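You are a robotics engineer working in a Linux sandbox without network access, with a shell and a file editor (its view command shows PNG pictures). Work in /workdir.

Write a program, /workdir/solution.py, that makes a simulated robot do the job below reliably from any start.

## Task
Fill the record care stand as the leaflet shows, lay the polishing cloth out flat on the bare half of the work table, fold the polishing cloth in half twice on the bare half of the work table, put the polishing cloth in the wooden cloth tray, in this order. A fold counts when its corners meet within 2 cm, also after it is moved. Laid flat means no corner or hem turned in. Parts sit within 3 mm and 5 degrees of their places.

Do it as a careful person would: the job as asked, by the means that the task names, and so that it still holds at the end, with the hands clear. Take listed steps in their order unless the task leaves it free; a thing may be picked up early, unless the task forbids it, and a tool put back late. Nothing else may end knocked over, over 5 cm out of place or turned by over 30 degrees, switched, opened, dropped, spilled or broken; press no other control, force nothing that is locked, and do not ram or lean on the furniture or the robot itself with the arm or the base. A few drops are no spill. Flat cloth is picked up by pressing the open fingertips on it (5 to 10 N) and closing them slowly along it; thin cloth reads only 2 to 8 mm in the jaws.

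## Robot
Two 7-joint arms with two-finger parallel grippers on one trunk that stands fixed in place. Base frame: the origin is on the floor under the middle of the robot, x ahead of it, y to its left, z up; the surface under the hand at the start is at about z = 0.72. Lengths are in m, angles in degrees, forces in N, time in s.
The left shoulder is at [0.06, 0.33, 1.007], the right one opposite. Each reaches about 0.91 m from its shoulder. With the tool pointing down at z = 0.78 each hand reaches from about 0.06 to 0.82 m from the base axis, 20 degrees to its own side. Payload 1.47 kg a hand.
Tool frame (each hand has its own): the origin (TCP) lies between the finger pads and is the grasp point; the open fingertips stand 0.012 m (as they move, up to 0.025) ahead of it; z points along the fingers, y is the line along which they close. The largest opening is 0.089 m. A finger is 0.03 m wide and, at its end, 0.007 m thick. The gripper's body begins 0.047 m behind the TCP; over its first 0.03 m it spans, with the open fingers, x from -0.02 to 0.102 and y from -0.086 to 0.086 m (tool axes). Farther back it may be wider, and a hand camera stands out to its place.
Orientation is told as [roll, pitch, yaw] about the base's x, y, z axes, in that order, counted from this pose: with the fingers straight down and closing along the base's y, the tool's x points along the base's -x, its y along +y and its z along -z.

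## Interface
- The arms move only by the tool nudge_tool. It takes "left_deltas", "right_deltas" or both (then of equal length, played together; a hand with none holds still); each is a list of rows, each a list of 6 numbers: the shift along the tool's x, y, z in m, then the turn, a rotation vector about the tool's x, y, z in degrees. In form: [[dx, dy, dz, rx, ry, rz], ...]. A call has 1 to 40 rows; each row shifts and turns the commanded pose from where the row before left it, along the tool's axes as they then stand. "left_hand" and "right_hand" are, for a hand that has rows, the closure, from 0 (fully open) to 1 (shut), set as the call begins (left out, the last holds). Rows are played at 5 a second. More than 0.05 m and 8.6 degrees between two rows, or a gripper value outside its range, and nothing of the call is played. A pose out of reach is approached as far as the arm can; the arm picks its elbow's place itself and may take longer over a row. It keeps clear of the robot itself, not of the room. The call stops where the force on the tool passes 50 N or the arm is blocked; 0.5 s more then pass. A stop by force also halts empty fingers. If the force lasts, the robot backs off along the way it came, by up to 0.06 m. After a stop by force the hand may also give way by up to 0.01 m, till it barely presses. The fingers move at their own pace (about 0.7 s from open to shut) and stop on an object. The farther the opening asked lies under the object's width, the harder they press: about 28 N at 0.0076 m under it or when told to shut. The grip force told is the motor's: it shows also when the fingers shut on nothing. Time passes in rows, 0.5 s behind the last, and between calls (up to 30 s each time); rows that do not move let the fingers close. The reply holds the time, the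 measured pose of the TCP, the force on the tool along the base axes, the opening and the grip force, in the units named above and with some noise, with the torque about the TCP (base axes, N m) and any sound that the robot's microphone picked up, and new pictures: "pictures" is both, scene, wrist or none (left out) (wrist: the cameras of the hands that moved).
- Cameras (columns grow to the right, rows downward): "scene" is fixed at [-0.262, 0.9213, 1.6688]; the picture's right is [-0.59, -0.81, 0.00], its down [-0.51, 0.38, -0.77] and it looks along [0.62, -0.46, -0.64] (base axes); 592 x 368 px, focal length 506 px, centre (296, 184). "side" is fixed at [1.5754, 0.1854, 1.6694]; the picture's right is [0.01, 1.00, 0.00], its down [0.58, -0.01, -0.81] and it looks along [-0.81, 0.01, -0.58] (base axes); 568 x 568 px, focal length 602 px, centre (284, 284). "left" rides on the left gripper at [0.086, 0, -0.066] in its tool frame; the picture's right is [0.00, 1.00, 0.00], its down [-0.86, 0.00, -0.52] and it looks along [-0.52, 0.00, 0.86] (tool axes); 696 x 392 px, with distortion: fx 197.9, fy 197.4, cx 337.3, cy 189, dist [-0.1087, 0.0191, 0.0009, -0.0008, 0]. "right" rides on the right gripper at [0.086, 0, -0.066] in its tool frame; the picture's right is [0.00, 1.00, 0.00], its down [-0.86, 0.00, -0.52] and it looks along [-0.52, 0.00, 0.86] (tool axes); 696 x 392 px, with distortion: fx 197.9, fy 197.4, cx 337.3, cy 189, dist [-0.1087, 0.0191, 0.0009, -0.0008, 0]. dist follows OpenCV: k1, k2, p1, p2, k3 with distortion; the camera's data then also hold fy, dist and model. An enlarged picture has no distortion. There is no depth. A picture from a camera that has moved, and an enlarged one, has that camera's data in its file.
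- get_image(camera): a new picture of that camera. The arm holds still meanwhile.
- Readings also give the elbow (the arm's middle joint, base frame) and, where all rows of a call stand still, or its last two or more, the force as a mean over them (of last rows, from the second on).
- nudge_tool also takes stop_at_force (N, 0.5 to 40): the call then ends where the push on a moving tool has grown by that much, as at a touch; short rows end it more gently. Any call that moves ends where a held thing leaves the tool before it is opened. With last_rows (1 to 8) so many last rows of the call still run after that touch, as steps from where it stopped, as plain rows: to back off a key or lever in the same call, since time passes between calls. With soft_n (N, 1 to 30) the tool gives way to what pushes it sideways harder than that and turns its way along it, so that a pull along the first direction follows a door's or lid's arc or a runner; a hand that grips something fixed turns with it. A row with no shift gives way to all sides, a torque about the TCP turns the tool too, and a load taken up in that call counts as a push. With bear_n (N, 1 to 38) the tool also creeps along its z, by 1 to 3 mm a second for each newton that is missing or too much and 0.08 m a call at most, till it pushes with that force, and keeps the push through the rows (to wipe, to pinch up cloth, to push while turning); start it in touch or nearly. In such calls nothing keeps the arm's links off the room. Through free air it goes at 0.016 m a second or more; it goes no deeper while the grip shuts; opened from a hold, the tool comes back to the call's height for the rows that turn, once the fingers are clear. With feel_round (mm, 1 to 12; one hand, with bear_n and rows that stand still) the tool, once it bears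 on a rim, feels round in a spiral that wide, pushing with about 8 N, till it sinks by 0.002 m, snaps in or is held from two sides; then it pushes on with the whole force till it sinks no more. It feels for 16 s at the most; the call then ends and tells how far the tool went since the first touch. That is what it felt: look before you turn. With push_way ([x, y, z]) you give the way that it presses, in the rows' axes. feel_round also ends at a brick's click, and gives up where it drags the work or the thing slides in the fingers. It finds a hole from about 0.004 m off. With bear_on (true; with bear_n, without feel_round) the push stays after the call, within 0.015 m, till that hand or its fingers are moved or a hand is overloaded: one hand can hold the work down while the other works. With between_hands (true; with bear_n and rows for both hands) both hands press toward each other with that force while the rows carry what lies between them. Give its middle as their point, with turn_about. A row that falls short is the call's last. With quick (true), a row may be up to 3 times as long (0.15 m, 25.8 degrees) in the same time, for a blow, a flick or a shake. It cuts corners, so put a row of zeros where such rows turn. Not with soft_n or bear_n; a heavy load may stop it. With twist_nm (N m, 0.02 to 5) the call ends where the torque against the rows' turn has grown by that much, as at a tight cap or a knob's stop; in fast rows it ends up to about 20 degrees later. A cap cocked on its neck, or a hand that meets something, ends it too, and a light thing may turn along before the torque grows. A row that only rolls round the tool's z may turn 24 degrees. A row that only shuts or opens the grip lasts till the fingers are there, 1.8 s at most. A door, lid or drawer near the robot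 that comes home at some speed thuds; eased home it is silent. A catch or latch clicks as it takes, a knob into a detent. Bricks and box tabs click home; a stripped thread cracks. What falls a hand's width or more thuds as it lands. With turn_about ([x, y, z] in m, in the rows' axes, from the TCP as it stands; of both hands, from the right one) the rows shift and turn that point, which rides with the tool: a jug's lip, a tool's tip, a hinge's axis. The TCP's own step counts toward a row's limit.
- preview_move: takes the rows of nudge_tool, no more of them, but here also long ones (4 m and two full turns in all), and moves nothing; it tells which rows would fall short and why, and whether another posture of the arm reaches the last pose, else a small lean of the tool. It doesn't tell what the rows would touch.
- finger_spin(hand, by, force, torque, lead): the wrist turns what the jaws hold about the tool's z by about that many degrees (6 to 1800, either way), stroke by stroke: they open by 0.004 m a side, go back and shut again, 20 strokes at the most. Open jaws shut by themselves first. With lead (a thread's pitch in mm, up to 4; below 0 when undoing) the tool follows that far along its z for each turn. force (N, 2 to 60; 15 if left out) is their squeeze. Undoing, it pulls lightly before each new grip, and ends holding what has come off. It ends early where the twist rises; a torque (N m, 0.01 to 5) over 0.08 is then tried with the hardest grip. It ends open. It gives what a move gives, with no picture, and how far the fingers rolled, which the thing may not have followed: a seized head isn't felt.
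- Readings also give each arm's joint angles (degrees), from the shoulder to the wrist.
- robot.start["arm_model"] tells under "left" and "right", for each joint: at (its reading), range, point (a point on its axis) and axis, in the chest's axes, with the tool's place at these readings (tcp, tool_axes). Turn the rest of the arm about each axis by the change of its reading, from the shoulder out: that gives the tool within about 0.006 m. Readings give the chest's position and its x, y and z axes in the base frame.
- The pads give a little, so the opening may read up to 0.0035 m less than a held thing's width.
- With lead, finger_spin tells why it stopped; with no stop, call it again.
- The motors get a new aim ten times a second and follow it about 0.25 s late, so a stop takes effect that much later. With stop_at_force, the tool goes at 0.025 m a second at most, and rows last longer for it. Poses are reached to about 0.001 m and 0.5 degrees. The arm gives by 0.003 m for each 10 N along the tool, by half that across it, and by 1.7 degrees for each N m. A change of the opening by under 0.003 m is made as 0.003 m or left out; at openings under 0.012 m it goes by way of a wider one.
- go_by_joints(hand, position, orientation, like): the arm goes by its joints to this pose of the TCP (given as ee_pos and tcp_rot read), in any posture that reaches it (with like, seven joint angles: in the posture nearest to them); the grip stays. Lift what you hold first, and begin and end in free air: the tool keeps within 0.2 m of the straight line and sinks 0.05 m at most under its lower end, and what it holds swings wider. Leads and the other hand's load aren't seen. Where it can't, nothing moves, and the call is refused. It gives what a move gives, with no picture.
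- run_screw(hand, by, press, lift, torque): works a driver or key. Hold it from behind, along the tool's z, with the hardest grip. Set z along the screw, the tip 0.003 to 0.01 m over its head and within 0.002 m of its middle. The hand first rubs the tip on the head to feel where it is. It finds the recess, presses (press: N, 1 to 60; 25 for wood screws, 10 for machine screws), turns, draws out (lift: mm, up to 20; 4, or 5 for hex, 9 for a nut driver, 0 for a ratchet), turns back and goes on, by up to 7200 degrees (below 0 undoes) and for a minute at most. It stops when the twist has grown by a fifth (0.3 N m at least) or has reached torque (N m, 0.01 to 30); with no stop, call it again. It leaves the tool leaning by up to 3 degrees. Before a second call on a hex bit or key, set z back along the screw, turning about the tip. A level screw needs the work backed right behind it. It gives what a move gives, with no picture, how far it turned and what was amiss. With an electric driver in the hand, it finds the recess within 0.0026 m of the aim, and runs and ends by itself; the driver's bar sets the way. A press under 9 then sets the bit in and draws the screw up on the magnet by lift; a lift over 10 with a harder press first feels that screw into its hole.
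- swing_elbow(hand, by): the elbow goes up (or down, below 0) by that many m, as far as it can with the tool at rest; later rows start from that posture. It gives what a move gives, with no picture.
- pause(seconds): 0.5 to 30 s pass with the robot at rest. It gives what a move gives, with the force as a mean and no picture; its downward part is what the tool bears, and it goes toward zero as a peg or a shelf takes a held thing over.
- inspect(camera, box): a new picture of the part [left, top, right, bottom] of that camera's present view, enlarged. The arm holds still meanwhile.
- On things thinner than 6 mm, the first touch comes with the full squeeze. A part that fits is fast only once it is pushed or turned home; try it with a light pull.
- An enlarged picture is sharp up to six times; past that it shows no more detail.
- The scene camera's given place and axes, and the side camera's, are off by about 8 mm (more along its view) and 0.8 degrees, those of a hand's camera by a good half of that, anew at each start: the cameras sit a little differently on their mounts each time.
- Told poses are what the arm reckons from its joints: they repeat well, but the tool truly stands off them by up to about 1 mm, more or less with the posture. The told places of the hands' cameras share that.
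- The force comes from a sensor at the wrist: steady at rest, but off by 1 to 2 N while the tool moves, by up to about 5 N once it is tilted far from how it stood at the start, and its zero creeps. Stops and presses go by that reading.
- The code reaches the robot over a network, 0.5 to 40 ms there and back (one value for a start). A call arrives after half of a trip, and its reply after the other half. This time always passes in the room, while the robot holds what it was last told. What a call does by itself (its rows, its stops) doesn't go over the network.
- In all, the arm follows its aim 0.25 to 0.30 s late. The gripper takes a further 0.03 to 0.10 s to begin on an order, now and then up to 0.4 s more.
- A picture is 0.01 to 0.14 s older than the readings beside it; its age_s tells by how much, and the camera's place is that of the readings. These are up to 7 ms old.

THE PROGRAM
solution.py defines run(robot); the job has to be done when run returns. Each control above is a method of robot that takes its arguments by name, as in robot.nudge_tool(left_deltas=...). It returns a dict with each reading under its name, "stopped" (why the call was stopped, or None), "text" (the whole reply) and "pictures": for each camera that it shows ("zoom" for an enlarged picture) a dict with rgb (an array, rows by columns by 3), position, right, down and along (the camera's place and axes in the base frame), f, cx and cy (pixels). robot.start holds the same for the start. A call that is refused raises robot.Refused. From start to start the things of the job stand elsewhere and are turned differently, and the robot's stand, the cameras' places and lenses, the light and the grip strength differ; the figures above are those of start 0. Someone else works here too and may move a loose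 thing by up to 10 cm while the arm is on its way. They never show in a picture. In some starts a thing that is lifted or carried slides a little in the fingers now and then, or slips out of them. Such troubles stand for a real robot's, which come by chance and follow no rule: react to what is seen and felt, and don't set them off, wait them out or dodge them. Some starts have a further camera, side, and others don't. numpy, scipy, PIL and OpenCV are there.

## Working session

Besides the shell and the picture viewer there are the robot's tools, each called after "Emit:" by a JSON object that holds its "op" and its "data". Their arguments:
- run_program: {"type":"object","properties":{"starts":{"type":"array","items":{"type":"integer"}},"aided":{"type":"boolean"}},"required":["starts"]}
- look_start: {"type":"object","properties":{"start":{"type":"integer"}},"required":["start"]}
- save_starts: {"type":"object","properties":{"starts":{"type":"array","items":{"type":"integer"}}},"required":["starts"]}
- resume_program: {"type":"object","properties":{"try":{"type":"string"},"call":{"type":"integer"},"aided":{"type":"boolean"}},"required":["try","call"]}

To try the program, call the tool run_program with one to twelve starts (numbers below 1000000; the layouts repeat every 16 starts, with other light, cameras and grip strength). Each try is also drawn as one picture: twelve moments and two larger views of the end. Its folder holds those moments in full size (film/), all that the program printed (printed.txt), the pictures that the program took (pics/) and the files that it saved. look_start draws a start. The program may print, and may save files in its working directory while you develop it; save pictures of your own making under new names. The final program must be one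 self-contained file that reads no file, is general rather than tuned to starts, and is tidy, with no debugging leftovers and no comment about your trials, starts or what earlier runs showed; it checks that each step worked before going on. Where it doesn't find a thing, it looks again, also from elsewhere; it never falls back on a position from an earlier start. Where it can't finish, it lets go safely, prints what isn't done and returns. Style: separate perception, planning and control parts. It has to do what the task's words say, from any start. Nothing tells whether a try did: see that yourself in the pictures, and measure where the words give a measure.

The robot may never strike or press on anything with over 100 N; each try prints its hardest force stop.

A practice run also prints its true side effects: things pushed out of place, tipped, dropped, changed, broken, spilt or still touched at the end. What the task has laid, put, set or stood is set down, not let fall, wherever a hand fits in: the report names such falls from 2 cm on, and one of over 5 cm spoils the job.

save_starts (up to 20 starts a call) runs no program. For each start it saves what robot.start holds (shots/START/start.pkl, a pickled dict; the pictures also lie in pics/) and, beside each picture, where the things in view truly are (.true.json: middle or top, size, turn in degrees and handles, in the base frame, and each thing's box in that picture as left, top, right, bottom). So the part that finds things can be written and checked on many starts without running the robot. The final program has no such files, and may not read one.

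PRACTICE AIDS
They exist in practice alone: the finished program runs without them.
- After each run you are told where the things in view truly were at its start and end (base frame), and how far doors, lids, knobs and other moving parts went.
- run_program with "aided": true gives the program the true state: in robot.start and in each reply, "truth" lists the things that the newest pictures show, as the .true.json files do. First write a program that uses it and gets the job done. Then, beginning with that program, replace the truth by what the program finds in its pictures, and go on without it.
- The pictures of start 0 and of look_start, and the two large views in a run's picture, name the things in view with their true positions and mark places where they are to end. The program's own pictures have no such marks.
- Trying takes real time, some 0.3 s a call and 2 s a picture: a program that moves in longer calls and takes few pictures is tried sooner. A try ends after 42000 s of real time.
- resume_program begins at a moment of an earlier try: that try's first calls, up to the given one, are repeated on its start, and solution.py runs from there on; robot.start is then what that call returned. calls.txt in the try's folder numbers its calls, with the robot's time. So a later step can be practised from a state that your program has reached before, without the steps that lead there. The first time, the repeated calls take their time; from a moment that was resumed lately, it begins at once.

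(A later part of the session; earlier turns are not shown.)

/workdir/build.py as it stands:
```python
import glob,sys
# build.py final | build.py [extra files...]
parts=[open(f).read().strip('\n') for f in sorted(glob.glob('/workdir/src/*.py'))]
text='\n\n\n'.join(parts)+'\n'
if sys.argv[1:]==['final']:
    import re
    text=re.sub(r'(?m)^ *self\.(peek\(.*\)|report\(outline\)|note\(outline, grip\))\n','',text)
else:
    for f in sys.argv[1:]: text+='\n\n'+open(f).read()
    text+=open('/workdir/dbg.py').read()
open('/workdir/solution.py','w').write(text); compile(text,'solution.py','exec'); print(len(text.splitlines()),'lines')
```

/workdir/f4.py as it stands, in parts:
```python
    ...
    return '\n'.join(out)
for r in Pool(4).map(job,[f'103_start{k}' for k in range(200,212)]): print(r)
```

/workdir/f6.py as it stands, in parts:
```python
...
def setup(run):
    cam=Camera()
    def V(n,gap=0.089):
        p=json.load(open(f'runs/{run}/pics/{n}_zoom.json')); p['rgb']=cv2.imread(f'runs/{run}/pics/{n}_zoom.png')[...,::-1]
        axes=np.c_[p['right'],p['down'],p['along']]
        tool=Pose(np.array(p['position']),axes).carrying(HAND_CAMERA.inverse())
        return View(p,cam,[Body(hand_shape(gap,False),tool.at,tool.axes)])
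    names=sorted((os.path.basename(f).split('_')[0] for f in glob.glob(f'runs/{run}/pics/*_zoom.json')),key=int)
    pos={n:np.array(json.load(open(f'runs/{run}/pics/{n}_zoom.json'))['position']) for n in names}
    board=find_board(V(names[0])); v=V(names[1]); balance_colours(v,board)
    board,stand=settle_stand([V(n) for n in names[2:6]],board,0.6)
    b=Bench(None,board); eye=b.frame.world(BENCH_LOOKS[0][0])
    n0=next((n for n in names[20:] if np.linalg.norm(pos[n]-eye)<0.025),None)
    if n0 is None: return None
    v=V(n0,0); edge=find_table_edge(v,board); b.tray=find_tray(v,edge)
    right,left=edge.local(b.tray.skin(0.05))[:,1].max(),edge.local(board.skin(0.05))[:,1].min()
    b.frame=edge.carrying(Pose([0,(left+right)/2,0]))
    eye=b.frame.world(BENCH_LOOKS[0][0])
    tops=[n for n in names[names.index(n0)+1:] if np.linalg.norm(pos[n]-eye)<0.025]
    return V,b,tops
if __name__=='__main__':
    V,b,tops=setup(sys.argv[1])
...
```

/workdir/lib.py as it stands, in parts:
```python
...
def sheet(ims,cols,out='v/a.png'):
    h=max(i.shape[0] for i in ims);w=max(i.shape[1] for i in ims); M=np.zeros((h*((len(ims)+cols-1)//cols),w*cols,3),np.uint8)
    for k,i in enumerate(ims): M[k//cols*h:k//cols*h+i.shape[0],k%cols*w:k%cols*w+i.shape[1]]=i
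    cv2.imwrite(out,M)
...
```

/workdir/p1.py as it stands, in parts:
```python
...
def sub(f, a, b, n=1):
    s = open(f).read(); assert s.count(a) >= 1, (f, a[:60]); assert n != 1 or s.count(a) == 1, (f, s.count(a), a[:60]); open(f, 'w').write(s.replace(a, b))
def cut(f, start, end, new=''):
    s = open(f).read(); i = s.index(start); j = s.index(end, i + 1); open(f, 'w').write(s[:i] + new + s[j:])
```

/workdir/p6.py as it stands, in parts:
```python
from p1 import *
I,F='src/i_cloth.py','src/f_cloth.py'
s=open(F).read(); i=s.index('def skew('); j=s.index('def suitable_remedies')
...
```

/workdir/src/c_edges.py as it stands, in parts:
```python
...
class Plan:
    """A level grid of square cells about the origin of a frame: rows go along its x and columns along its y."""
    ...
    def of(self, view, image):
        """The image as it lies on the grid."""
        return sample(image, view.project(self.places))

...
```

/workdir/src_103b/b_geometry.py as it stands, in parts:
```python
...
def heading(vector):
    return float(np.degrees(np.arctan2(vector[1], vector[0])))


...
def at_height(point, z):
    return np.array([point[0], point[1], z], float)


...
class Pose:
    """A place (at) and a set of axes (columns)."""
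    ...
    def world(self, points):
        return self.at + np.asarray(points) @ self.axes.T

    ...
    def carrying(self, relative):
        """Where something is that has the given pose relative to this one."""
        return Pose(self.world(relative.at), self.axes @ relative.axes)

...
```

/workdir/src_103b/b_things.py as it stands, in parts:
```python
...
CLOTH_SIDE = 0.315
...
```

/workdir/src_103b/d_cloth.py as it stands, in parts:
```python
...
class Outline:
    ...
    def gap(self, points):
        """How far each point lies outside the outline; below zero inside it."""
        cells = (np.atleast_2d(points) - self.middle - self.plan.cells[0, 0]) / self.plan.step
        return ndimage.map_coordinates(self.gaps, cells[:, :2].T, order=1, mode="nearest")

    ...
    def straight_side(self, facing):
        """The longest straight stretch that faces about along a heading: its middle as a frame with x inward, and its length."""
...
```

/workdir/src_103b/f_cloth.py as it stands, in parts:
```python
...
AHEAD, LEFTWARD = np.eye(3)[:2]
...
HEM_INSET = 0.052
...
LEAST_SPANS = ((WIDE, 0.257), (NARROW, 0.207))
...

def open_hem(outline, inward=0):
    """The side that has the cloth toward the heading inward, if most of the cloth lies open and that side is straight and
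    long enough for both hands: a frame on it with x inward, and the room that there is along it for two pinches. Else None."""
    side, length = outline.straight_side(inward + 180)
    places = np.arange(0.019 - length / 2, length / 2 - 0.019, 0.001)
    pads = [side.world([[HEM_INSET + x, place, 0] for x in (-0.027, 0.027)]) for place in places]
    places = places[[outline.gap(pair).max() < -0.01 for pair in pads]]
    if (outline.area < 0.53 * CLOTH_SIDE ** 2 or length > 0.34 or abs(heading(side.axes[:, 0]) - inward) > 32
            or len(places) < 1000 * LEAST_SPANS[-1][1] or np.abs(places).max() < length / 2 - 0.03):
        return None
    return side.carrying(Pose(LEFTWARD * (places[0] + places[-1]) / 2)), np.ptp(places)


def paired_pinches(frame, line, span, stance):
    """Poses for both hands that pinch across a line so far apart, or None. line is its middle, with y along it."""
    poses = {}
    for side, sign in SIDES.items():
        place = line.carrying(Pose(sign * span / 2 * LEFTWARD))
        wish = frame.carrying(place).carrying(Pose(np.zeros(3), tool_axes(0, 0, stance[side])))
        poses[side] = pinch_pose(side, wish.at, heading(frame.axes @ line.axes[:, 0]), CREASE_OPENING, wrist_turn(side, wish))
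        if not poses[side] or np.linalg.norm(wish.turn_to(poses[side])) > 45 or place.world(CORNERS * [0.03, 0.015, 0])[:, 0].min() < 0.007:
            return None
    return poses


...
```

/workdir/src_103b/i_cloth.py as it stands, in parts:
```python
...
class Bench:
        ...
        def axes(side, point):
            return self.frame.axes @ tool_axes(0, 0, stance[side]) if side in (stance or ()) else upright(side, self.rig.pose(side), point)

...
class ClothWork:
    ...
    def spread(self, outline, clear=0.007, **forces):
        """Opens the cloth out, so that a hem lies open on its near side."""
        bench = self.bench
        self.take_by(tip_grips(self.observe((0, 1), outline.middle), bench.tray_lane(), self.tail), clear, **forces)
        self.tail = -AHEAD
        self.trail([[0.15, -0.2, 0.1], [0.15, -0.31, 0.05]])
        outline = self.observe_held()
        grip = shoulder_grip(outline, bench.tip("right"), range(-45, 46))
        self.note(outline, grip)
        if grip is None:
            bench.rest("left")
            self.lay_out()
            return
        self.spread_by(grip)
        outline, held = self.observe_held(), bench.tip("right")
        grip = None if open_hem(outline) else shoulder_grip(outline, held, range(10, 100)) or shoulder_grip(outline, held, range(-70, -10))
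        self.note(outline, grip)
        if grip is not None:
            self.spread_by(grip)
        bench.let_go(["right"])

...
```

```bash
cd /workdir; python - <<'E'
from p1 import *
cut('src/f_cloth.py','def open_hem(','def paired_pinches','''def long_side(outline, inward=0):
    """The side that has the cloth toward the heading inward, as a frame with x inward, and its length; if most of
    the cloth lies open and that side is straight and about as long as a hem. Else None."""
    side, length = outline.straight_side(inward + 180)
    if outline.area < 0.53 * CLOTH_SIDE ** 2 or not 0.244 < length < 0.34 or abs(heading(side.axes[:, 0]) - inward) > 32:
        return None
    return side, length


def open_hem(outline, inward=0):
    """A frame on the long side, if both hands can pinch there, and the room that they have along it. Else None."""
    found = long_side(outline, inward)
    if not found:
        return None
    side, length = found
    places = np.arange(0.019 - length / 2, length / 2 - 0.019, 0.001)
    pads = [side.world([[HEM_INSET + x, place, 0] for x in (-0.027, 0.027)]) for place in places]
    places = places[[outline.gap(pair).max() < -0.01 for pair in pads]]
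    if len(places) < 1000 * LEAST_SPANS[-1][1] or np.abs(places).max() < length / 2 - 0.03:
        return None
    return side.carrying(Pose(LEFTWARD * (places[0] + places[-1]) / 2)), np.ptp(places)


''')
sub('src/i_cloth.py','grip = None if open_hem(outline) else','grip = None if long_side(outline) else')
E
grep -n "open_hem\|long_side" src/*.py dbg.py xp.py xq.py
cat > f7.py <<'E'
from f6 import *
def job(k):
    run=f'103_start{k}'
    V,b,tops=setup(run); ims=[]
    names=sorted((os.path.basename(f).split('_')[0] for f in glob.glob(f'runs/{run}/pics/*_zoom.json')),key=int)
    last=None
    for n in tops+[names[-2]]:
        v=V(n,0); c=b.frame.world([0.17,0,0]) if n in tops else at_height(b.tray.at,0.728)
        pl=Plan(Pose(c,b.frame.axes),0.2,0.0028)
        im=pl.of(v,v.rgb)[::-1,::-1,::-1].astype(np.uint8).copy()
        if last is not None and int(n)-last<=3 and n in tops: continue
        last=int(n)
        cv2.putText(im,f'{k}:{n}',(2,12),0,.42,(255,255,255),1); ims.append(im)
    return ims
if __name__=='__main__':
    ims=sum(Pool(4).map(job,[201,202,204,206,207,208,209,210]),[]); print(len(ims)); sheet(ims,12)
E
time python f7.py
```

```text
src/f_cloth.py:80:def long_side(outline, inward=0):
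src/f_cloth.py:89:def open_hem(outline, inward=0):
src/f_cloth.py:91:    found = long_side(outline, inward)
src/f_cloth.py:117:    found = open_hem(outline)
src/f_cloth.py:129:    found = open_hem(outline, 90)
src/i_cloth.py:371:        grip = None if long_side(outline) else shoulder_grip(outline, held, range(10, 100)) or shoulder_grip(outline, held, range(-70, -10))
xq.py:46:    extra = ('faults', faults(o, sq) * 1000, 'hem', (lambda r: r and (round(heading(r[0].axes[:, 0])), round(r[1] * 1000)))(open_hem(o)), self.remedies, 'skew %.1f' % (1000 * skew(o, sq))) if not self.folds else ('excess', -(np.median(sg[:2], axis=1) + np.median(sg[2:], axis=1)), 'uneven %.3f' % o.unevenness())
xq.py:55:    h = open_hem(o); log('  NOTE area %.2f' % (o.area / CLOTH_SIDE ** 2), 'held %.0f' % (o.gap(self.bench.tip('right'))[0] * 1000), 'hem', h and round(h[1] * 1000), 'grip', g and (g.at[:2] * 1000, round(heading(g.axes[:, 0]))))
113
real	0m21.768s
user	0m40.182s
sys	0m0.991s
```

View /workdir/v/a.png

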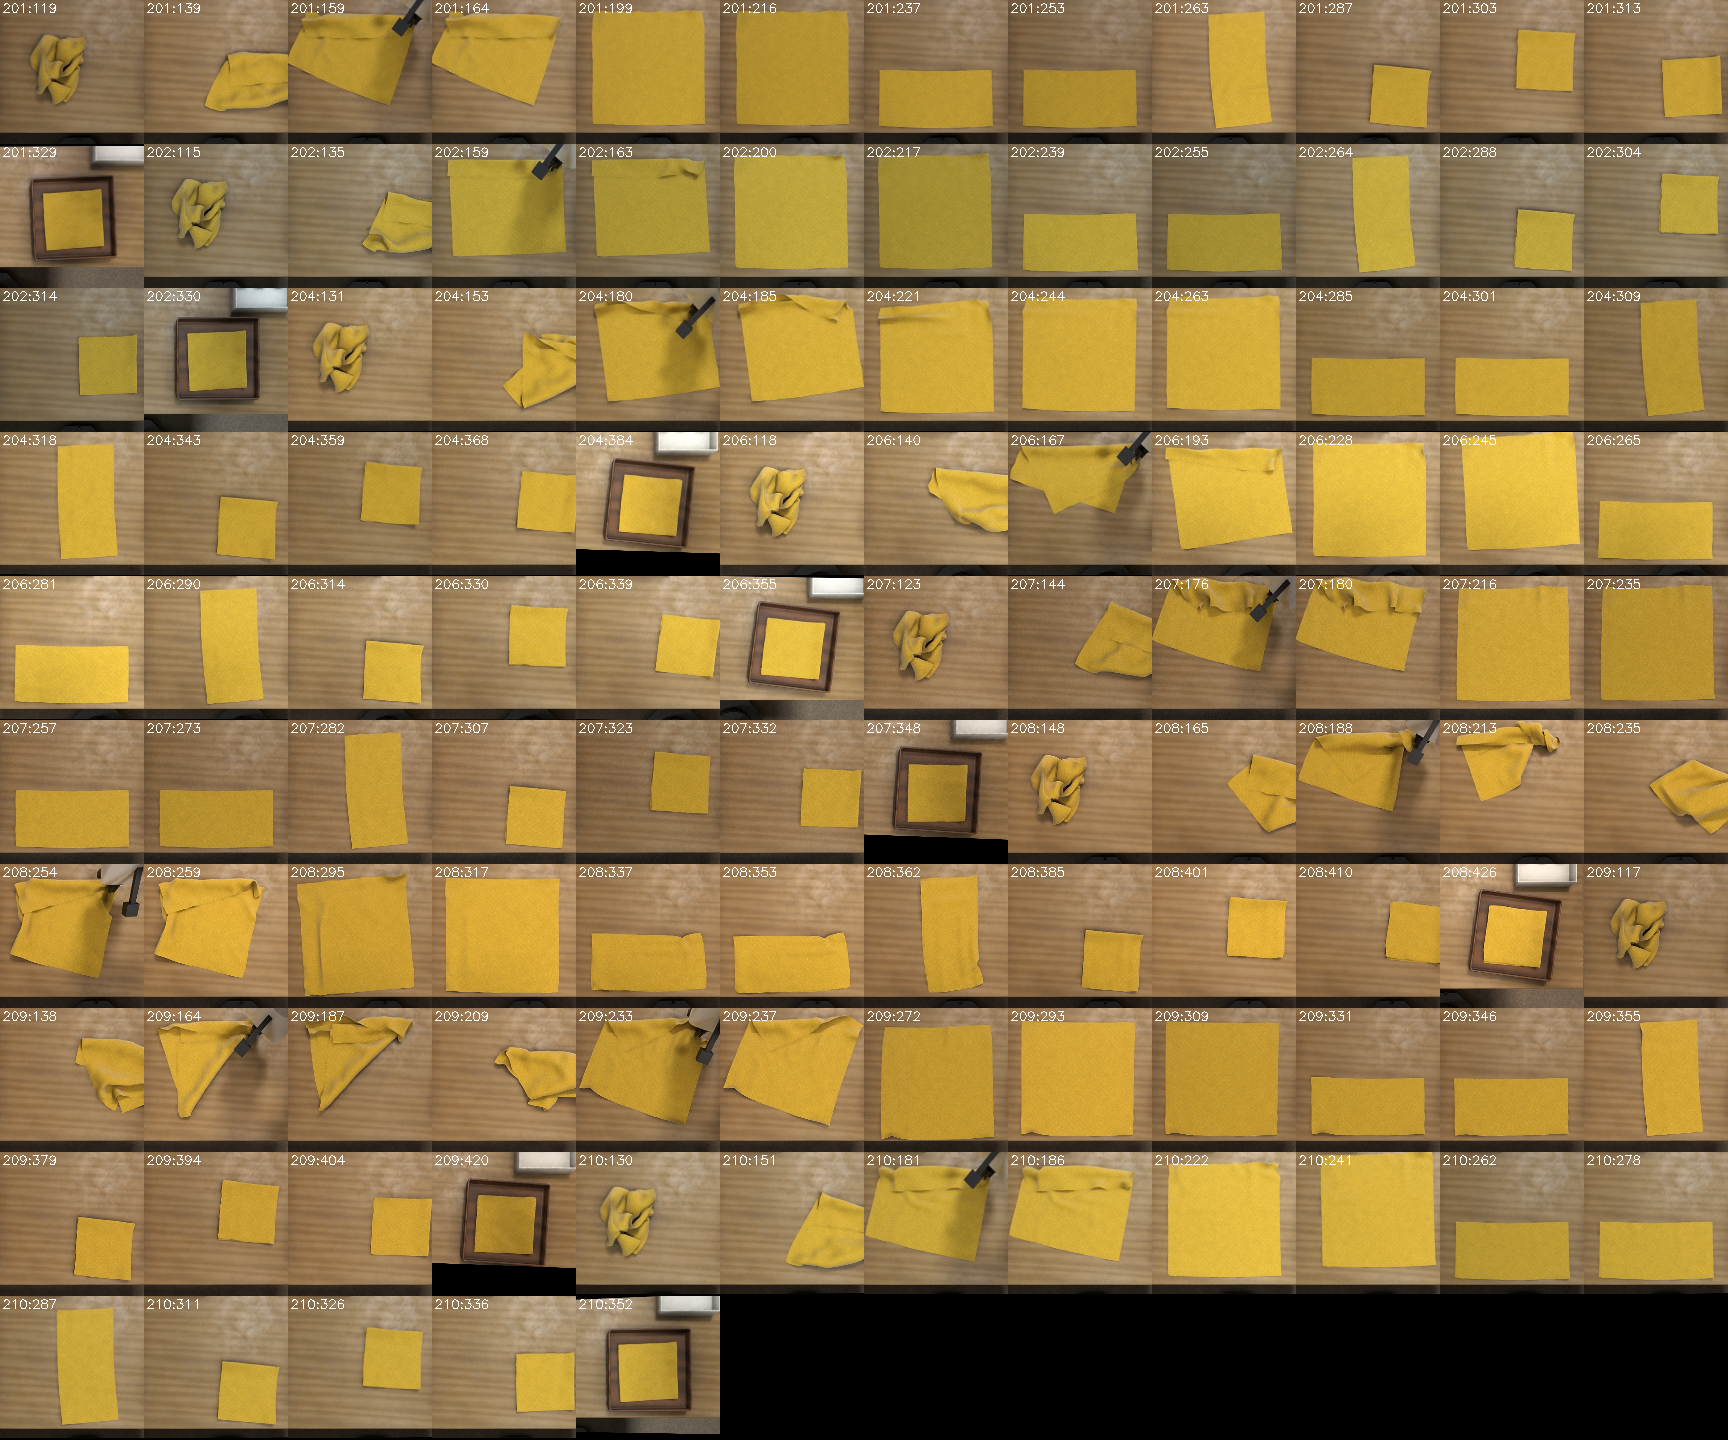

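```bash
cd /workdir; python build.py final; python -m pyflakes solution.py 2>&1 | head; python -c "import solution; print('ok')"; diff solution_103.py solution.py; tail -40 solution.py; cp solution.py solution_104.py; cp -r src src_104; wc -l solution.py
```

```text
2309 lines
python3.13: No module named pyflakes
ok
399a400
>         """Where the picture has a colour. A channel that is at its limit may truly be somewhat brighter."""
401c402,404
<             inside = [(ratio > low) & (ratio < high) for ratio, (low, high) in zip(self.ratios(), COLOURS[colour])]
---
>             red, *others = np.moveaxis(np.where(cv2.GaussianBlur(self.rgb, (0, 0), 1.0) > 249, 1.15, 1.0), -1, 0)
>             inside = [(ratio * excess > low) & (ratio / red < high)
>                       for ratio, excess, (low, high) in zip(self.ratios(), others, COLOURS[colour])]
1053,1055c1056,1058
< def open_hem(outline, inward=0):
<     """The side that has the cloth toward the heading inward, if most of the cloth lies open and that side is straight and
<     long enough for both hands: a frame on it with x inward, and the room that there is along it for two pinches. Else None."""
---
> def long_side(outline, inward=0):
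>     """The side that has the cloth toward the heading inward, as a frame with x inward, and its length; if most of
>     the cloth lies open and that side is straight and about as long as a hem. Else None."""
1056a1060,1070
>     if outline.area < 0.53 * CLOTH_SIDE ** 2 or not 0.244 < length < 0.34 or abs(heading(side.axes[:, 0]) - inward) > 32:
>         return None
>     return side, length
> 
> 
> def open_hem(outline, inward=0):
>     """A frame on the long side, if both hands can pinch there, and the room that they have along it. Else None."""
>     found = long_side(outline, inward)
>     if not found:
>         return None
>     side, length = found
1060,1061c1074
<     if (outline.area < 0.53 * CLOTH_SIDE ** 2 or length > 0.34 or abs(heading(side.axes[:, 0]) - inward) > 32
<             or len(places) < 1000 * LEAST_SPANS[-1][1] or np.abs(places).max() < length / 2 - 0.03):
---
>     if len(places) < 1000 * LEAST_SPANS[-1][1] or np.abs(places).max() < length / 2 - 0.03:
1398,1399c1411,1412
<     def note(self, part, body):
<         """Notes that a part was seen as body, or that its place isn't known (None)."""
---
>     def note(self, part, body, near=0.003):
>         """Notes that a part was seen as body, or that its place isn't known (None). Within near, it is in its seat."""
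1405c1418
<         if apart(body.at, seat.at) < 0.003 and (part.is_round or abs(wrapped(body.yaw - seat.yaw, 180)) < 4):
---
>         if apart(body.at, seat.at) < near and (part.is_round or abs(wrapped(body.yaw - seat.yaw, 180)) < 4):
1459c1472,1473
<         """Searches the views for some parts: in their places first, and then all round the board."""
---
>         """Searches the views for some parts: in their places first, and then all round the board. From afar a seated
>         part may seem a little off, but its holder leaves it no room to stand on the stand's floor beside its seat."""
1461c1475
<             self.note(part, locate(views, [self.seat(part)], 0.002, self.things(part), 0.45))
---
>             self.note(part, locate(views, [self.seat(part)], 0.002, self.things(part), 0.45), near=0.0045)
1620c1634,1635
<         """Puts the parts in, in the leaflet's order, and checks at the end that they all sit."""
---
>         """Puts the parts in, in the leaflet's order, and checks at the end that they all sit.
>         A part that this check leaves in doubt is seen to again."""
1624,1626c1639,1641
<         for _ in range(3):
<             for part in PARTS:
<                 self.see_to(part)
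---
>         for part in PARTS:
>             self.see_to(part)
>         for _ in range(2):
1632c1647,1648
<         raise Unfinished("not all parts stay in their places in the stand")
---
>             for part in PARTS:
>                 self.see_to(part)
2017c2033
<         grip = None if open_hem(outline) else shoulder_grip(outline, held, range(10, 100)) or shoulder_grip(outline, held, range(-70, -10))
---
>         grip = None if long_side(outline) else shoulder_grip(outline, held, range(10, 100)) or shoulder_grip(outline, held, range(-70, -10))
        """Takes step after step. It gives up on cloth that isn't flat after PATIENCE seconds."""
        self.bench.survey()
        trouble, deadline = "the cloth doesn't come to lie as it should", self.rig.time + PATIENCE
        for _ in range(ROUNDS):
            if not self.folds and self.rig.time > deadline:
                break
            try:
                if self.take_next_step():
                    return
                self.setbacks = 0
            except Setback as setback:
                trouble = str(setback)
                self.setbacks += 1
                self.bench.withdraw()
        raise Unfinished(trouble)


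# ======================================================================================
# The whole job
# ======================================================================================

STEPS = ("filling the record care stand", "laying the polishing cloth flat", "folding it twice", "putting it in its tray")


def run(robot):
    rig = Rig(robot)
    stand, cloth = StandWork(rig), None
    try:
        stand.fill()
        cloth = ClothWork(rig, Bench(rig, stand.board))
        cloth.finish()
        print("Done: the stand is filled, and the cloth lies folded twice in its tray.")
    except (Setback, Unfinished, robot.Refused) as trouble:
        steps_done = 1 + cloth.folds if cloth else 0
        print(f"Not done: {', '.join(STEPS[steps_done:])}. Stopped because {trouble}.")
    with contextlib.suppress(Setback, robot.Refused):
        if cloth:
            cloth.bench.withdraw()
        else:
            stand.back_off()
2309 solution.py
```

Emit:
{"op": "run_program", "data": {"starts": [212,213,214,215,216,217,218,219,220,221,222,223]}}

```text
start 212: the program ran to its end; ended at 568 s after 296 calls; force stops 0; side effects: none; picture: runs/104_start212/film.png
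truly, at the start (base frame, m): record wash bottle middle [0.58, 0.465, 0.8], turned -90.0 degrees; stylus fluid vial middle [0.5, 0.285, 0.78], turned -90.0 degrees; record weight middle [0.575, 0.38, 0.766], turned -90.0 degrees; single adaptor middle [0.498, 0.346, 0.754], turned -90.0 degrees; velvet record brush middle [0.497, 0.446, 0.763], turned -86.0 degrees; bubble level middle [0.57, 0.295, 0.757], turned -90.0 degrees; polishing cloth middle [0.604, 0.084, 0.742], its own corners [[0.624, 0.063, 0.721], [0.686, 0.018, 0.725], [0.6, 0.124, 0.721], [0.498, 0.106, 0.721]], 21% lying open; bare half of the work table top [0.7, 0.31, 0.72], turned -90.0 degrees; tray top [0.576, -0.257, 0.725], turned -91.0 degrees; cream care board middle [0.615, 0.38, 0.734], turned -90.0 degrees; wooden cloth tray middle [0.576, -0.257, 0.731], turned -91.0 degrees; record care stand middle [0.7, 0.38, 0.76], turned -90.0 degrees
truly, at the end (base frame, m): record wash bottle middle [0.728, 0.46, 0.808], turned -90.0 degrees; stylus fluid vial middle [0.729, 0.408, 0.788], turned -90.0 degrees; record weight middle [0.723, 0.307, 0.774], turned -90.0 degrees; single adaptor middle [0.672, 0.356, 0.762], turned -90.0 degrees; velvet record brush middle [0.669, 0.436, 0.771], turned -89.0 degrees; bubble level middle [0.669, 0.299, 0.765], turned -90.0 degrees; polishing cloth middle [0.576, -0.257, 0.728], its own corners [[0.649, -0.179, 0.732], [0.649, -0.186, 0.726], [0.652, -0.183, 0.727], [0.646, -0.18, 0.731]], 26% lying open; bare half of the work table top [0.7, 0.31, 0.72], turned -90.0 degrees; tray top [0.576, -0.257, 0.725], turned -91.0 degrees; wooden cloth tray middle [0.576, -0.257, 0.731], turned -91.0 degrees
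truly, parts that move: badge die slide slides from 0 (shut) to 100 (open) mm: 0 at the start, 0 to 0 on the way, 0 at the end; badge press plunger slides from 0 (shut) to 31 (open) mm: -0 at the start, -0 to -0 on the way, -0 at the end
Done: the stand is filled, and the cloth lies folded twice in its tray.

start 213: the program ran to its end; ended at 607 s after 312 calls; force stops 0; side effects: none; picture: runs/104_start213/film.png
truly, at the start (base frame, m): record wash bottle middle [0.48, 0.565, 0.8], turned -90.0 degrees; stylus fluid vial middle [0.4, 0.385, 0.78], turned -90.0 degrees; record weight middle [0.475, 0.48, 0.766], turned -90.0 degrees; single adaptor middle [0.398, 0.446, 0.754], turned -90.0 degrees; velvet record brush middle [0.397, 0.546, 0.763], turned -86.0 degrees; bubble level middle [0.47, 0.395, 0.757], turned -90.0 degrees; polishing cloth middle [0.504, 0.184, 0.742], its own corners [[0.524, 0.163, 0.721], [0.586, 0.118, 0.725], [0.5, 0.224, 0.721], [0.399, 0.206, 0.721]], 21% lying open; bare half of the work table top [0.6, 0.41, 0.72], turned -90.0 degrees; tray top [0.453, -0.154, 0.725], turned -92.0 degrees; cream care board middle [0.515, 0.48, 0.734], turned -90.0 degrees; record care stand middle [0.6, 0.48, 0.76], turned -90.0 degrees; wooden cloth tray middle [0.453, -0.154, 0.731], turned -92.0 degrees
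truly, at the end (base frame, m): record wash bottle middle [0.627, 0.559, 0.808], turned -90.0 degrees; stylus fluid vial middle [0.627, 0.507, 0.788], turned -90.0 degrees; record weight middle [0.622, 0.407, 0.774], turned -90.0 degrees; single adaptor middle [0.572, 0.455, 0.762], turned -90.0 degrees; velvet record brush middle [0.568, 0.534, 0.771], turned -90.0 degrees; bubble level middle [0.568, 0.398, 0.765], turned -90.0 degrees; polishing cloth middle [0.455, -0.152, 0.728], its own corners [[0.53, -0.077, 0.734], [0.53, -0.084, 0.726], [0.533, -0.079, 0.727], [0.527, -0.077, 0.731]], 26% lying open; bare half of the work table top [0.6, 0.41, 0.72], turned -90.0 degrees; tray top [0.453, -0.154, 0.725], turned -92.0 degrees; cream care board middle [0.515, 0.48, 0.734], turned -90.0 degrees; wooden cloth tray middle [0.453, -0.154, 0.731], turned -92.0 degrees; record care stand middle [0.599, 0.479, 0.76], turned -90.0 degrees
truly, parts that move: badge die slide slides from 0 (shut) to 100 (open) mm: 0 at the start, 0 to 0 on the way, 0 at the end; badge press plunger slides from 0 (shut) to 31 (open) mm: -0 at the start, -0 to -0 on the way, -0 at the end
Done: the stand is filled, and the cloth lies folded twice in its tray.

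start 214: the program ran to its end; ended at 1003 s after 545 calls; force stops 0; side effects: none; picture: runs/104_start214/film.png
truly, at the start (base frame, m): record wash bottle middle [0.63, 0.565, 0.8], turned -90.0 degrees; stylus fluid vial middle [0.55, 0.385, 0.78], turned -90.0 degrees; record weight middle [0.625, 0.48, 0.766], turned -90.0 degrees; single adaptor middle [0.548, 0.446, 0.754], turned -90.0 degrees; velvet record brush middle [0.547, 0.546, 0.763], turned -86.0 degrees; bubble level middle [0.62, 0.395, 0.757], turned -90.0 degrees; polishing cloth middle [0.654, 0.184, 0.742], its own corners [[0.674, 0.163, 0.721], [0.736, 0.118, 0.725], [0.65, 0.224, 0.721], [0.549, 0.206, 0.721]], 21% lying open; bare half of the work table top [0.75, 0.41, 0.72], turned -90.0 degrees; tray top [0.607, -0.221, 0.725], turned -86.0 degrees; wooden cloth tray middle [0.607, -0.221, 0.731], turned -86.0 degrees; cream care board middle [0.665, 0.48, 0.734], turned -90.0 degrees
truly, at the end (base frame, m): record wash bottle middle [0.778, 0.559, 0.808], turned -90.0 degrees; stylus fluid vial middle [0.778, 0.508, 0.788], turned -90.0 degrees; record weight middle [0.771, 0.408, 0.774], turned -90.0 degrees; single adaptor middle [0.723, 0.456, 0.762], turned -90.0 degrees; velvet record brush middle [0.719, 0.537, 0.771], turned -89.0 degrees; bubble level middle [0.719, 0.399, 0.765], turned -90.0 degrees; polishing cloth middle [0.615, -0.219, 0.728], its own corners [[0.691, -0.146, 0.726], [0.68, -0.14, 0.735], [0.68, -0.135, 0.734], [0.683, -0.141, 0.734]], 27% lying open; bare half of the work table top [0.75, 0.41, 0.72], turned -90.0 degrees; tray top [0.607, -0.221, 0.725], turned -86.0 degrees; wooden cloth tray middle [0.607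, -0.221, 0.731], turned -86.0 degrees
truly, parts that move: badge die slide slides from 0 (shut) to 100 (open) mm: 0 at the start, 0 to 0 on the way, 0 at the end; badge press plunger slides from 0 (shut) to 31 (open) mm: -0 at the start, -0 to -0 on the way, -0 at the end
Done: the stand is filled, and the cloth lies folded twice in its tray.

start 215: the program ran to its end; ended at 678 s after 350 calls; force stops 0; side effects: none; picture: runs/104_start215/film.png
truly, at the start (base frame, m): record wash bottle middle [0.63, 0.515, 0.8], turned -90.0 degrees; stylus fluid vial middle [0.55, 0.335, 0.78], turned -90.0 degrees; record weight middle [0.625, 0.43, 0.766], turned -90.0 degrees; single adaptor middle [0.548, 0.396, 0.754], turned -90.0 degrees; velvet record brush middle [0.547, 0.496, 0.763], turned -86.0 degrees; bubble level middle [0.62, 0.345, 0.757], turned -90.0 degrees; polishing cloth middle [0.654, 0.135, 0.742], its own corners [[0.674, 0.113, 0.721], [0.736, 0.068, 0.725], [0.65, 0.174, 0.721], [0.548, 0.156, 0.721]], 21% lying open; bare half of the work table top [0.75, 0.36, 0.72], turned -90.0 degrees; tray top [0.622, -0.26, 0.725], turned -89.0 degrees; cream care board middle [0.665, 0.43, 0.734], turned -90.0 degrees; wooden cloth tray middle [0.622, -0.26, 0.731], turned -89.0 degrees; record care stand middle [0.75, 0.43, 0.76], turned -90.0 degrees
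truly, at the end (base frame, m): record wash bottle middle [0.778, 0.509, 0.808], turned -89.0 degrees; stylus fluid vial middle [0.779, 0.457, 0.788], turned -90.0 degrees; record weight middle [0.772, 0.358, 0.774], turned -90.0 degrees; single adaptor middle [0.722, 0.406, 0.762], turned -90.0 degrees; velvet record brush middle [0.719, 0.488, 0.771], turned -90.0 degrees; bubble level middle [0.718, 0.349, 0.765], turned -89.0 degrees; polishing cloth middle [0.624, -0.256, 0.728], its own corners [[0.698, -0.182, 0.726], [0.694, -0.181, 0.726], [0.693, -0.18, 0.728], [0.692, -0.179, 0.729]], 25% lying open; bare half of the work table top [0.75, 0.36, 0.72], turned -90.0 degrees; tray top [0.622, -0.26, 0.725], turned -89.0 degrees; wooden cloth tray middle [0.622, -0.26, 0.731], turned -89.0 degrees
truly, parts that move: badge die slide slides from 0 (shut) to 100 (open) mm: 0 at the start, 0 to 0 on the way, 0 at the end; badge press plunger slides from 0 (shut) to 31 (open) mm: -0 at the start, -0 to -0 on the way, -0 at the end
Done: the stand is filled, and the cloth lies folded twice in its tray.

start 216: the program ran to its end; ended at 597 s after 305 calls; force stops 0; side effects: none; picture: runs/104_start216/film.png
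truly, at the start (base frame, m): record wash bottle middle [0.53, 0.565, 0.8], turned -90.0 degrees; stylus fluid vial middle [0.45, 0.385, 0.78], turned -90.0 degrees; record weight middle [0.525, 0.48, 0.766], turned -90.0 degrees; single adaptor middle [0.448, 0.446, 0.754], turned -90.0 degrees; velvet record brush middle [0.447, 0.546, 0.763], turned -86.0 degrees; bubble level middle [0.52, 0.395, 0.757], turned -90.0 degrees; polishing cloth middle [0.554, 0.185, 0.742], its own corners [[0.574, 0.163, 0.721], [0.636, 0.118, 0.725], [0.55, 0.224, 0.721], [0.448, 0.206, 0.721]], 21% lying open; bare half of the work table top [0.65, 0.41, 0.72], turned -90.0 degrees; tray top [0.509, -0.18, 0.725], turned -92.0 degrees; cream care board middle [0.565, 0.48, 0.734], turned -90.0 degrees; wooden cloth tray middle [0.509, -0.18, 0.731], turned -92.0 degrees; record care stand middle [0.65, 0.48, 0.76], turned -90.0 degrees
truly, at the end (base frame, m): record wash bottle middle [0.678, 0.559, 0.808], turned -90.0 degrees; stylus fluid vial middle [0.678, 0.508, 0.788], turned -96.0 degrees; record weight middle [0.671, 0.407, 0.774], turned -91.0 degrees; single adaptor middle [0.621, 0.456, 0.762], turned -91.0 degrees; velvet record brush middle [0.619, 0.536, 0.771], turned -91.0 degrees; bubble level middle [0.617, 0.399, 0.765], turned -88.0 degrees; polishing cloth middle [0.509, -0.179, 0.728], its own corners [[0.585, -0.104, 0.733], [0.582, -0.11, 0.726], [0.582, -0.108, 0.727], [0.579, -0.106, 0.731]], 27% lying open; bare half of the work table top [0.65, 0.41, 0.72], turned -90.0 degrees; tray top [0.509, -0.18, 0.725], turned -92.0 degrees; cream care board middle [0.565, 0.48, 0.734], turned -90.0 degrees; wooden cloth tray middle [0.509, -0.18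, 0.731], turned -92.0 degrees; record care stand middle [0.649, 0.48, 0.76], turned -91.0 degrees
truly, parts that move: badge die slide slides from 0 (shut) to 100 (open) mm: 0 at the start, 0 to 0 on the way, 0 at the end; badge press plunger slides from 0 (shut) to 31 (open) mm: -0 at the start, -0 to -0 on the way, -0 at the end
Done: the stand is filled, and the cloth lies folded twice in its tray.

start 217: the program ran to its end; ended at 1384 s after 731 calls; force stops 0; side effects: none; picture: runs/104_start217/film.png
truly, at the start (base frame, m): record wash bottle middle [0.53, 0.465, 0.8], turned -90.0 degrees; stylus fluid vial middle [0.45, 0.285, 0.78], turned -90.0 degrees; record weight middle [0.525, 0.38, 0.766], turned -90.0 degrees; single adaptor middle [0.448, 0.346, 0.754], turned -90.0 degrees; velvet record brush middle [0.447, 0.446, 0.763], turned -86.0 degrees; bubble level middle [0.52, 0.295, 0.757], turned -90.0 degrees; polishing cloth middle [0.554, 0.085, 0.742], its own corners [[0.574, 0.063, 0.721], [0.636, 0.018, 0.725], [0.55, 0.124, 0.721], [0.448, 0.106, 0.721]], 21% lying open; tray top [0.507, -0.275, 0.725], turned -88.0 degrees; cream care board middle [0.565, 0.38, 0.734], turned -90.0 degrees; record care stand middle [0.65, 0.38, 0.76], turned -90.0 degrees
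truly, at the end (base frame, m): record wash bottle middle [0.678, 0.46, 0.808], turned -90.0 degrees; stylus fluid vial middle [0.678, 0.408, 0.788], turned -90.0 degrees; record weight middle [0.672, 0.308, 0.774], turned -90.0 degrees; single adaptor middle [0.621, 0.356, 0.762], turned -90.0 degrees; velvet record brush middle [0.618, 0.436, 0.771], turned -90.0 degrees; bubble level middle [0.619, 0.299, 0.765], turned -90.0 degrees; polishing cloth middle [0.504, -0.27, 0.728], its own corners [[0.569, -0.189, 0.729], [0.573, -0.193, 0.727], [0.577, -0.192, 0.728], [0.568, -0.189, 0.728]], 26% lying open; tray top [0.507, -0.275, 0.725], turned -88.0 degrees; wooden cloth tray middle [0.507, -0.275, 0.731], turned -88.0 degrees; cream care board middle [0.565, 0.38, 0.734], turned -90.0 degrees
truly, parts that move: badge die slide slides from 0 (shut) to 100 (open) mm: 0 at the start, 0 to 0 on the way, 0 at the end; badge press plunger slides from 0 (shut) to 31 (open) mm: -0 at the start, -0 to -0 on the way, -0 at the end
Done: the stand is filled, and the cloth lies folded twice in its tray.

start 218: the program ran to its end; ended at 2055 s after 1083 calls; force stops 0; side effects: none; picture: runs/104_start218/film.png
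truly, at the start (base frame, m): record wash bottle middle [0.53, 0.465, 0.8], turned -90.0 degrees; stylus fluid vial middle [0.45, 0.285, 0.78], turned -90.0 degrees; record weight middle [0.525, 0.38, 0.766], turned -90.0 degrees; single adaptor middle [0.448, 0.346, 0.754], turned -90.0 degrees; velvet record brush middle [0.447, 0.446, 0.763], turned -86.0 degrees; bubble level middle [0.52, 0.295, 0.757], turned -90.0 degrees; polishing cloth middle [0.554, 0.084, 0.742], its own corners [[0.574, 0.063, 0.721], [0.636, 0.018, 0.725], [0.55, 0.124, 0.721], [0.448, 0.106, 0.721]], 21% lying open; bare half of the work table top [0.65, 0.31, 0.72], turned -90.0 degrees; tray top [0.525, -0.285, 0.725], turned -90.0 degrees; cream care board middle [0.565, 0.38, 0.734], turned -90.0 degrees; record care stand middle [0.65, 0.38, 0.76], turned -90.0 degrees; wooden cloth tray middle [0.525, -0.285, 0.731], turned -90.0 degrees
truly, at the end (base frame, m): record wash bottle middle [0.678, 0.46, 0.808], turned -90.0 degrees; stylus fluid vial middle [0.679, 0.407, 0.788], turned -98.0 degrees; record weight middle [0.673, 0.308, 0.774], turned -94.0 degrees; single adaptor middle [0.622, 0.356, 0.762], turned -90.0 degrees; velvet record brush middle [0.619, 0.436, 0.771], turned -89.0 degrees; bubble level middle [0.619, 0.299, 0.765], turned -90.0 degrees; polishing cloth middle [0.561, 0.047, 0.722], its own corners [[0.409, -0.107, 0.726], [0.411, 0.196, 0.721], [0.664, 0.205, 0.725], [0.676, -0.089, 0.746]], 90% lying open; bare half of the work table top [0.65, 0.31, 0.72], turned -90.0 degrees; tray top [0.525, -0.285, 0.725], turned -90.0 degrees; wooden cloth tray middle [0.525, -0.285, 0.731], turned -90.0 degrees; cream care board middle [0.565, 0.38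, 0.734], turned -90.0 degrees
truly, parts that move: badge die slide slides from 0 (shut) to 100 (open) mm: 0 at the start, 0 to 0 on the way, 0 at the end; badge press plunger slides from 0 (shut) to 31 (open) mm: -0 at the start, -0 to -0 on the way, -0 at the end
Not done: laying the polishing cloth flat, folding it twice, putting it in its tray. Stopped because stopped in row 6 (right hand): the held thing left the tool; the commanded pose is now the measured one.

start 219: the program ran to its end; ended at 856 s after 446 calls; force stops 0; side effects: none; picture: runs/104_start219/film.png
truly, at the start (base frame, m): record wash bottle middle [0.63, 0.515, 0.8], turned -90.0 degrees; stylus fluid vial middle [0.55, 0.335, 0.78], turned -90.0 degrees; record weight middle [0.625, 0.43, 0.766], turned -90.0 degrees; single adaptor middle [0.548, 0.396, 0.754], turned -90.0 degrees; velvet record brush middle [0.547, 0.496, 0.763], turned -86.0 degrees; bubble level middle [0.62, 0.345, 0.757], turned -90.0 degrees; polishing cloth middle [0.654, 0.135, 0.742], its own corners [[0.674, 0.113, 0.721], [0.736, 0.068, 0.725], [0.65, 0.174, 0.721], [0.548, 0.156, 0.721]], 21% lying open; bare half of the work table top [0.75, 0.36, 0.72], turned -90.0 degrees; tray top [0.605, -0.217, 0.725], turned -92.0 degrees; wooden cloth tray middle [0.605, -0.217, 0.731], turned -92.0 degrees; cream care board middle [0.665, 0.43, 0.734], turned -90.0 degrees
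truly, at the end (base frame, m): record wash bottle middle [0.777, 0.51, 0.808], turned -90.0 degrees; stylus fluid vial middle [0.778, 0.458, 0.788], turned -90.0 degrees; record weight middle [0.772, 0.357, 0.774], turned -90.0 degrees; single adaptor middle [0.722, 0.405, 0.762], turned -90.0 degrees; velvet record brush middle [0.719, 0.486, 0.771], turned -90.0 degrees; bubble level middle [0.718, 0.349, 0.765], turned -90.0 degrees; polishing cloth middle [0.608, -0.214, 0.728], its own corners [[0.684, -0.139, 0.727], [0.683, -0.143, 0.731], [0.685, -0.146, 0.726], [0.68, -0.14, 0.726]], 26% lying open; bare half of the work table top [0.75, 0.36, 0.72], turned -90.0 degrees; tray top [0.605, -0.217, 0.725], turned -92.0 degrees; wooden cloth tray middle [0.605, -0.217, 0.731], turned -92.0 degrees
truly, parts that move: badge die slide slides from 0 (shut) to 100 (open) mm: 0 at the start, 0 to 0 on the way, 0 at the end; badge press plunger slides from 0 (shut) to 31 (open) mm: -0 at the start, -0 to -0 on the way, -0 at the end
Done: the stand is filled, and the cloth lies folded twice in its tray.

start 220: the program ran to its end; ended at 585 s after 313 calls; force stops 0; side effects: none; picture: runs/104_start220/film.png
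truly, at the start (base frame, m): record wash bottle middle [0.63, 0.515, 0.8], turned -90.0 degrees; stylus fluid vial middle [0.55, 0.335, 0.78], turned -90.0 degrees; record weight middle [0.625, 0.43, 0.766], turned -90.0 degrees; single adaptor middle [0.548, 0.396, 0.754], turned -90.0 degrees; velvet record brush middle [0.547, 0.496, 0.763], turned -86.0 degrees; bubble level middle [0.62, 0.345, 0.757], turned -90.0 degrees; polishing cloth middle [0.654, 0.134, 0.742], its own corners [[0.674, 0.113, 0.721], [0.736, 0.068, 0.725], [0.65, 0.174, 0.721], [0.549, 0.156, 0.721]], 21% lying open; bare half of the work table top [0.75, 0.36, 0.72], turned -90.0 degrees; tray top [0.619, -0.26, 0.725], turned -96.0 degrees; cream care board middle [0.665, 0.43, 0.734], turned -90.0 degrees; record care stand middle [0.75, 0.43, 0.76], turned -90.0 degrees
truly, at the end (base frame, m): record wash bottle middle [0.777, 0.509, 0.808], turned -90.0 degrees; stylus fluid vial middle [0.778, 0.459, 0.788], turned -90.0 degrees; record weight middle [0.772, 0.358, 0.774], turned -87.0 degrees; single adaptor middle [0.722, 0.405, 0.762], turned -93.0 degrees; velvet record brush middle [0.719, 0.486, 0.771], turned -89.0 degrees; bubble level middle [0.719, 0.349, 0.765], turned -89.0 degrees; polishing cloth middle [0.618, -0.259, 0.728], its own corners [[0.698, -0.189, 0.738], [0.696, -0.195, 0.726], [0.698, -0.189, 0.728], [0.695, -0.189, 0.732]], 26% lying open; bare half of the work table top [0.75, 0.36, 0.72], turned -90.0 degrees; tray top [0.619, -0.26, 0.725], turned -96.0 degrees; wooden cloth tray middle [0.619, -0.26, 0.731], turned -96.0 degrees
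truly, parts that move: badge die slide slides from 0 (shut) to 100 (open) mm: 0 at the start, 0 to 0 on the way, 0 at the end; badge press plunger slides from 0 (shut) to 31 (open) mm: -0 at the start, -0 to -0 on the way, -0 at the end
Done: the stand is filled, and the cloth lies folded twice in its tray.

start 221: the program ran to its end; ended at 976 s after 523 calls; force stops 0; side effects: none; picture: runs/104_start221/film.png
truly, at the start (base frame, m): record wash bottle middle [0.48, 0.465, 0.8], turned -90.0 degrees; stylus fluid vial middle [0.4, 0.285, 0.78], turned -90.0 degrees; record weight middle [0.475, 0.38, 0.766], turned -90.0 degrees; single adaptor middle [0.398, 0.346, 0.754], turned -90.0 degrees; velvet record brush middle [0.397, 0.446, 0.763], turned -86.0 degrees; bubble level middle [0.47, 0.295, 0.757], turned -90.0 degrees; polishing cloth middle [0.504, 0.085, 0.742], its own corners [[0.524, 0.063, 0.721], [0.586, 0.018, 0.725], [0.5, 0.124, 0.721], [0.398, 0.106, 0.721]], 21% lying open; bare half of the work table top [0.6, 0.31, 0.72], turned -90.0 degrees; tray top [0.458, -0.29, 0.725], turned -88.0 degrees; cream care board middle [0.515, 0.38, 0.734], turned -90.0 degrees; record care stand middle [0.6, 0.38, 0.76], turned -90.0 degrees; wooden cloth tray middle [0.458, -0.29, 0.731], turned -88.0 degrees
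truly, at the end (base frame, m): record wash bottle middle [0.628, 0.46, 0.808], turned -90.0 degrees; stylus fluid vial middle [0.628, 0.409, 0.788], turned -90.0 degrees; record weight middle [0.623, 0.308, 0.774], turned -90.0 degrees; single adaptor middle [0.572, 0.356, 0.762], turned -90.0 degrees; velvet record brush middle [0.568, 0.437, 0.771], turned -90.0 degrees; bubble level middle [0.568, 0.298, 0.765], turned -89.0 degrees; polishing cloth middle [0.458, -0.287, 0.728], its own corners [[0.528, -0.206, 0.731], [0.526, -0.206, 0.726], [0.532, -0.214, 0.726], [0.529, -0.212, 0.726]], 26% lying open; bare half of the work table top [0.6, 0.31, 0.72], turned -90.0 degrees; tray top [0.458, -0.29, 0.725], turned -88.0 degrees; wooden cloth tray middle [0.458, -0.29, 0.731], turned -88.0 degrees; cream care board middle [0.515, 0.38, 0.734], turned -90.0 degrees; record care stand middle [0.6, 0.38, 0.76], turned -90.0 degrees
truly, parts that move: badge die slide slides from 0 (shut) to 100 (open) mm: 0 at the start, 0 to 0 on the way, 0 at the end; badge press plunger slides from 0 (shut) to 31 (open) mm: -0 at the start, -0 to -0 on the way, -0 at the end; fuzz pedal foot switch slides from 0 (shut) to 3 (open) mm: -0 at the start, -0 to -0 on the way, -0 at the end
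Done: the stand is filled, and the cloth lies folded twice in its tray.

start 222: the program ran to its end; ended at 953 s after 499 calls; force stops 0; side effects: none; picture: runs/104_start222/film.png
truly, at the start (base frame, m): record wash bottle middle [0.48, 0.615, 0.8], turned -90.0 degrees; stylus fluid vial middle [0.4, 0.435, 0.78], turned -90.0 degrees; record weight middle [0.475, 0.53, 0.766], turned -90.0 degrees; single adaptor middle [0.398, 0.496, 0.754], turned -90.0 degrees; velvet record brush middle [0.397, 0.596, 0.763], turned -86.0 degrees; bubble level middle [0.47, 0.445, 0.757], turned -90.0 degrees; polishing cloth middle [0.504, 0.234, 0.742], its own corners [[0.524, 0.213, 0.721], [0.586, 0.168, 0.725], [0.5, 0.274, 0.721], [0.399, 0.256, 0.721]], 21% lying open; bare half of the work table top [0.6, 0.46, 0.72], turned -90.0 degrees; tray top [0.468, -0.134, 0.725], turned -97.0 degrees; cream care board middle [0.515, 0.53, 0.734], turned -90.0 degrees; record care stand middle [0.6, 0.53, 0.76], turned -90.0 degrees; wooden cloth tray middle [0.468, -0.134, 0.731], turned -97.0 degrees
truly, at the end (base frame, m): record wash bottle middle [0.629, 0.61, 0.808], turned -89.0 degrees; stylus fluid vial middle [0.629, 0.557, 0.788], turned -89.0 degrees; record weight middle [0.622, 0.457, 0.774], turned -89.0 degrees; single adaptor middle [0.572, 0.506, 0.762], turned -91.0 degrees; velvet record brush middle [0.568, 0.587, 0.771], turned -90.0 degrees; bubble level middle [0.568, 0.449, 0.765], turned -90.0 degrees; polishing cloth middle [0.468, -0.135, 0.728], its own corners [[0.55, -0.072, 0.726], [0.549, -0.066, 0.727], [0.546, -0.07, 0.728], [0.549, -0.071, 0.726]], 26% lying open; bare half of the work table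 top [0.6, 0.46, 0.72], turned -90.0 degrees; tray top [0.468, -0.134, 0.725], turned -97.0 degrees; cream care board middle [0.515, 0.53, 0.734], turned -90.0 degrees; record care stand middle [0.6, 0.53, 0.76], turned -90.0 degrees; wooden cloth tray middle [0.468, -0.134, 0.731], turned -97.0 degrees
truly, parts that move: badge die slide slides from 0 (shut) to 100 (open) mm: 0 at the start, 0 to 0 on the way, 0 at the end; badge press plunger slides from 0 (shut) to 31 (open) mm: -0 at the start, -0 to -0 on the way, -0 at the end
Done: the stand is filled, and the cloth lies folded twice in its tray.

start 223: the program ran to its end; ended at 686 s after 360 calls; force stops 0; side effects: none; picture: runs/104_start223/film.png
truly, at the start (base frame, m): record wash bottle middle [0.63, 0.465, 0.8], turned -90.0 degrees; stylus fluid vial middle [0.55, 0.285, 0.78], turned -90.0 degrees; record weight middle [0.625, 0.38, 0.766], turned -90.0 degrees; single adaptor middle [0.548, 0.346, 0.754], turned -90.0 degrees; velvet record brush middle [0.547, 0.446, 0.763], turned -86.0 degrees; bubble level middle [0.62, 0.295, 0.757], turned -90.0 degrees; polishing cloth middle [0.654, 0.085, 0.742], its own corners [[0.674, 0.063, 0.721], [0.736, 0.018, 0.725], [0.65, 0.124, 0.721], [0.548, 0.106, 0.721]], 21% lying open; bare half of the work table top [0.75, 0.31, 0.72], turned -90.0 degrees; tray top [0.609, -0.284, 0.725], turned -94.0 degrees; cream care board middle [0.665, 0.38, 0.734], turned -90.0 degrees; wooden cloth tray middle [0.609, -0.284, 0.731], turned -94.0 degrees; record care stand middle [0.75, 0.38, 0.76], turned -90.0 degrees
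truly, at the end (base frame, m): record wash bottle middle [0.776, 0.458, 0.808], turned -91.0 degrees; stylus fluid vial middle [0.776, 0.405, 0.788], turned -90.0 degrees; record weight middle [0.768, 0.306, 0.774], turned -91.0 degrees; single adaptor middle [0.719, 0.354, 0.762], turned -91.0 degrees; velvet record brush middle [0.718, 0.435, 0.771], turned -91.0 degrees; bubble level middle [0.714, 0.298, 0.765], turned -96.0 degrees; polishing cloth middle [0.607, -0.284, 0.728], its own corners [[0.683, -0.21, 0.733], [0.68, -0.216, 0.726], [0.682, -0.209, 0.727], [0.68, -0.209, 0.732]], 24% lying open; bare half of the work table top [0.75, 0.31, 0.72], turned -90.0 degrees; tray top [0.609, -0.284, 0.725], turned -94.0 degrees; wooden cloth tray middle [0.609, -0.284, 0.731], turned -94.0 degrees
truly, parts that move: badge die slide slides from 0 (shut) to 100 (open) mm: 0 at the start, 0 to 0 on the way, 0 at the end; badge press plunger slides from 0 (shut) to 31 (open) mm: -0 at the start, -0 to -0 on the way, -0 at the end
Done: the stand is filled, and the cloth lies folded twice in its tray.
```

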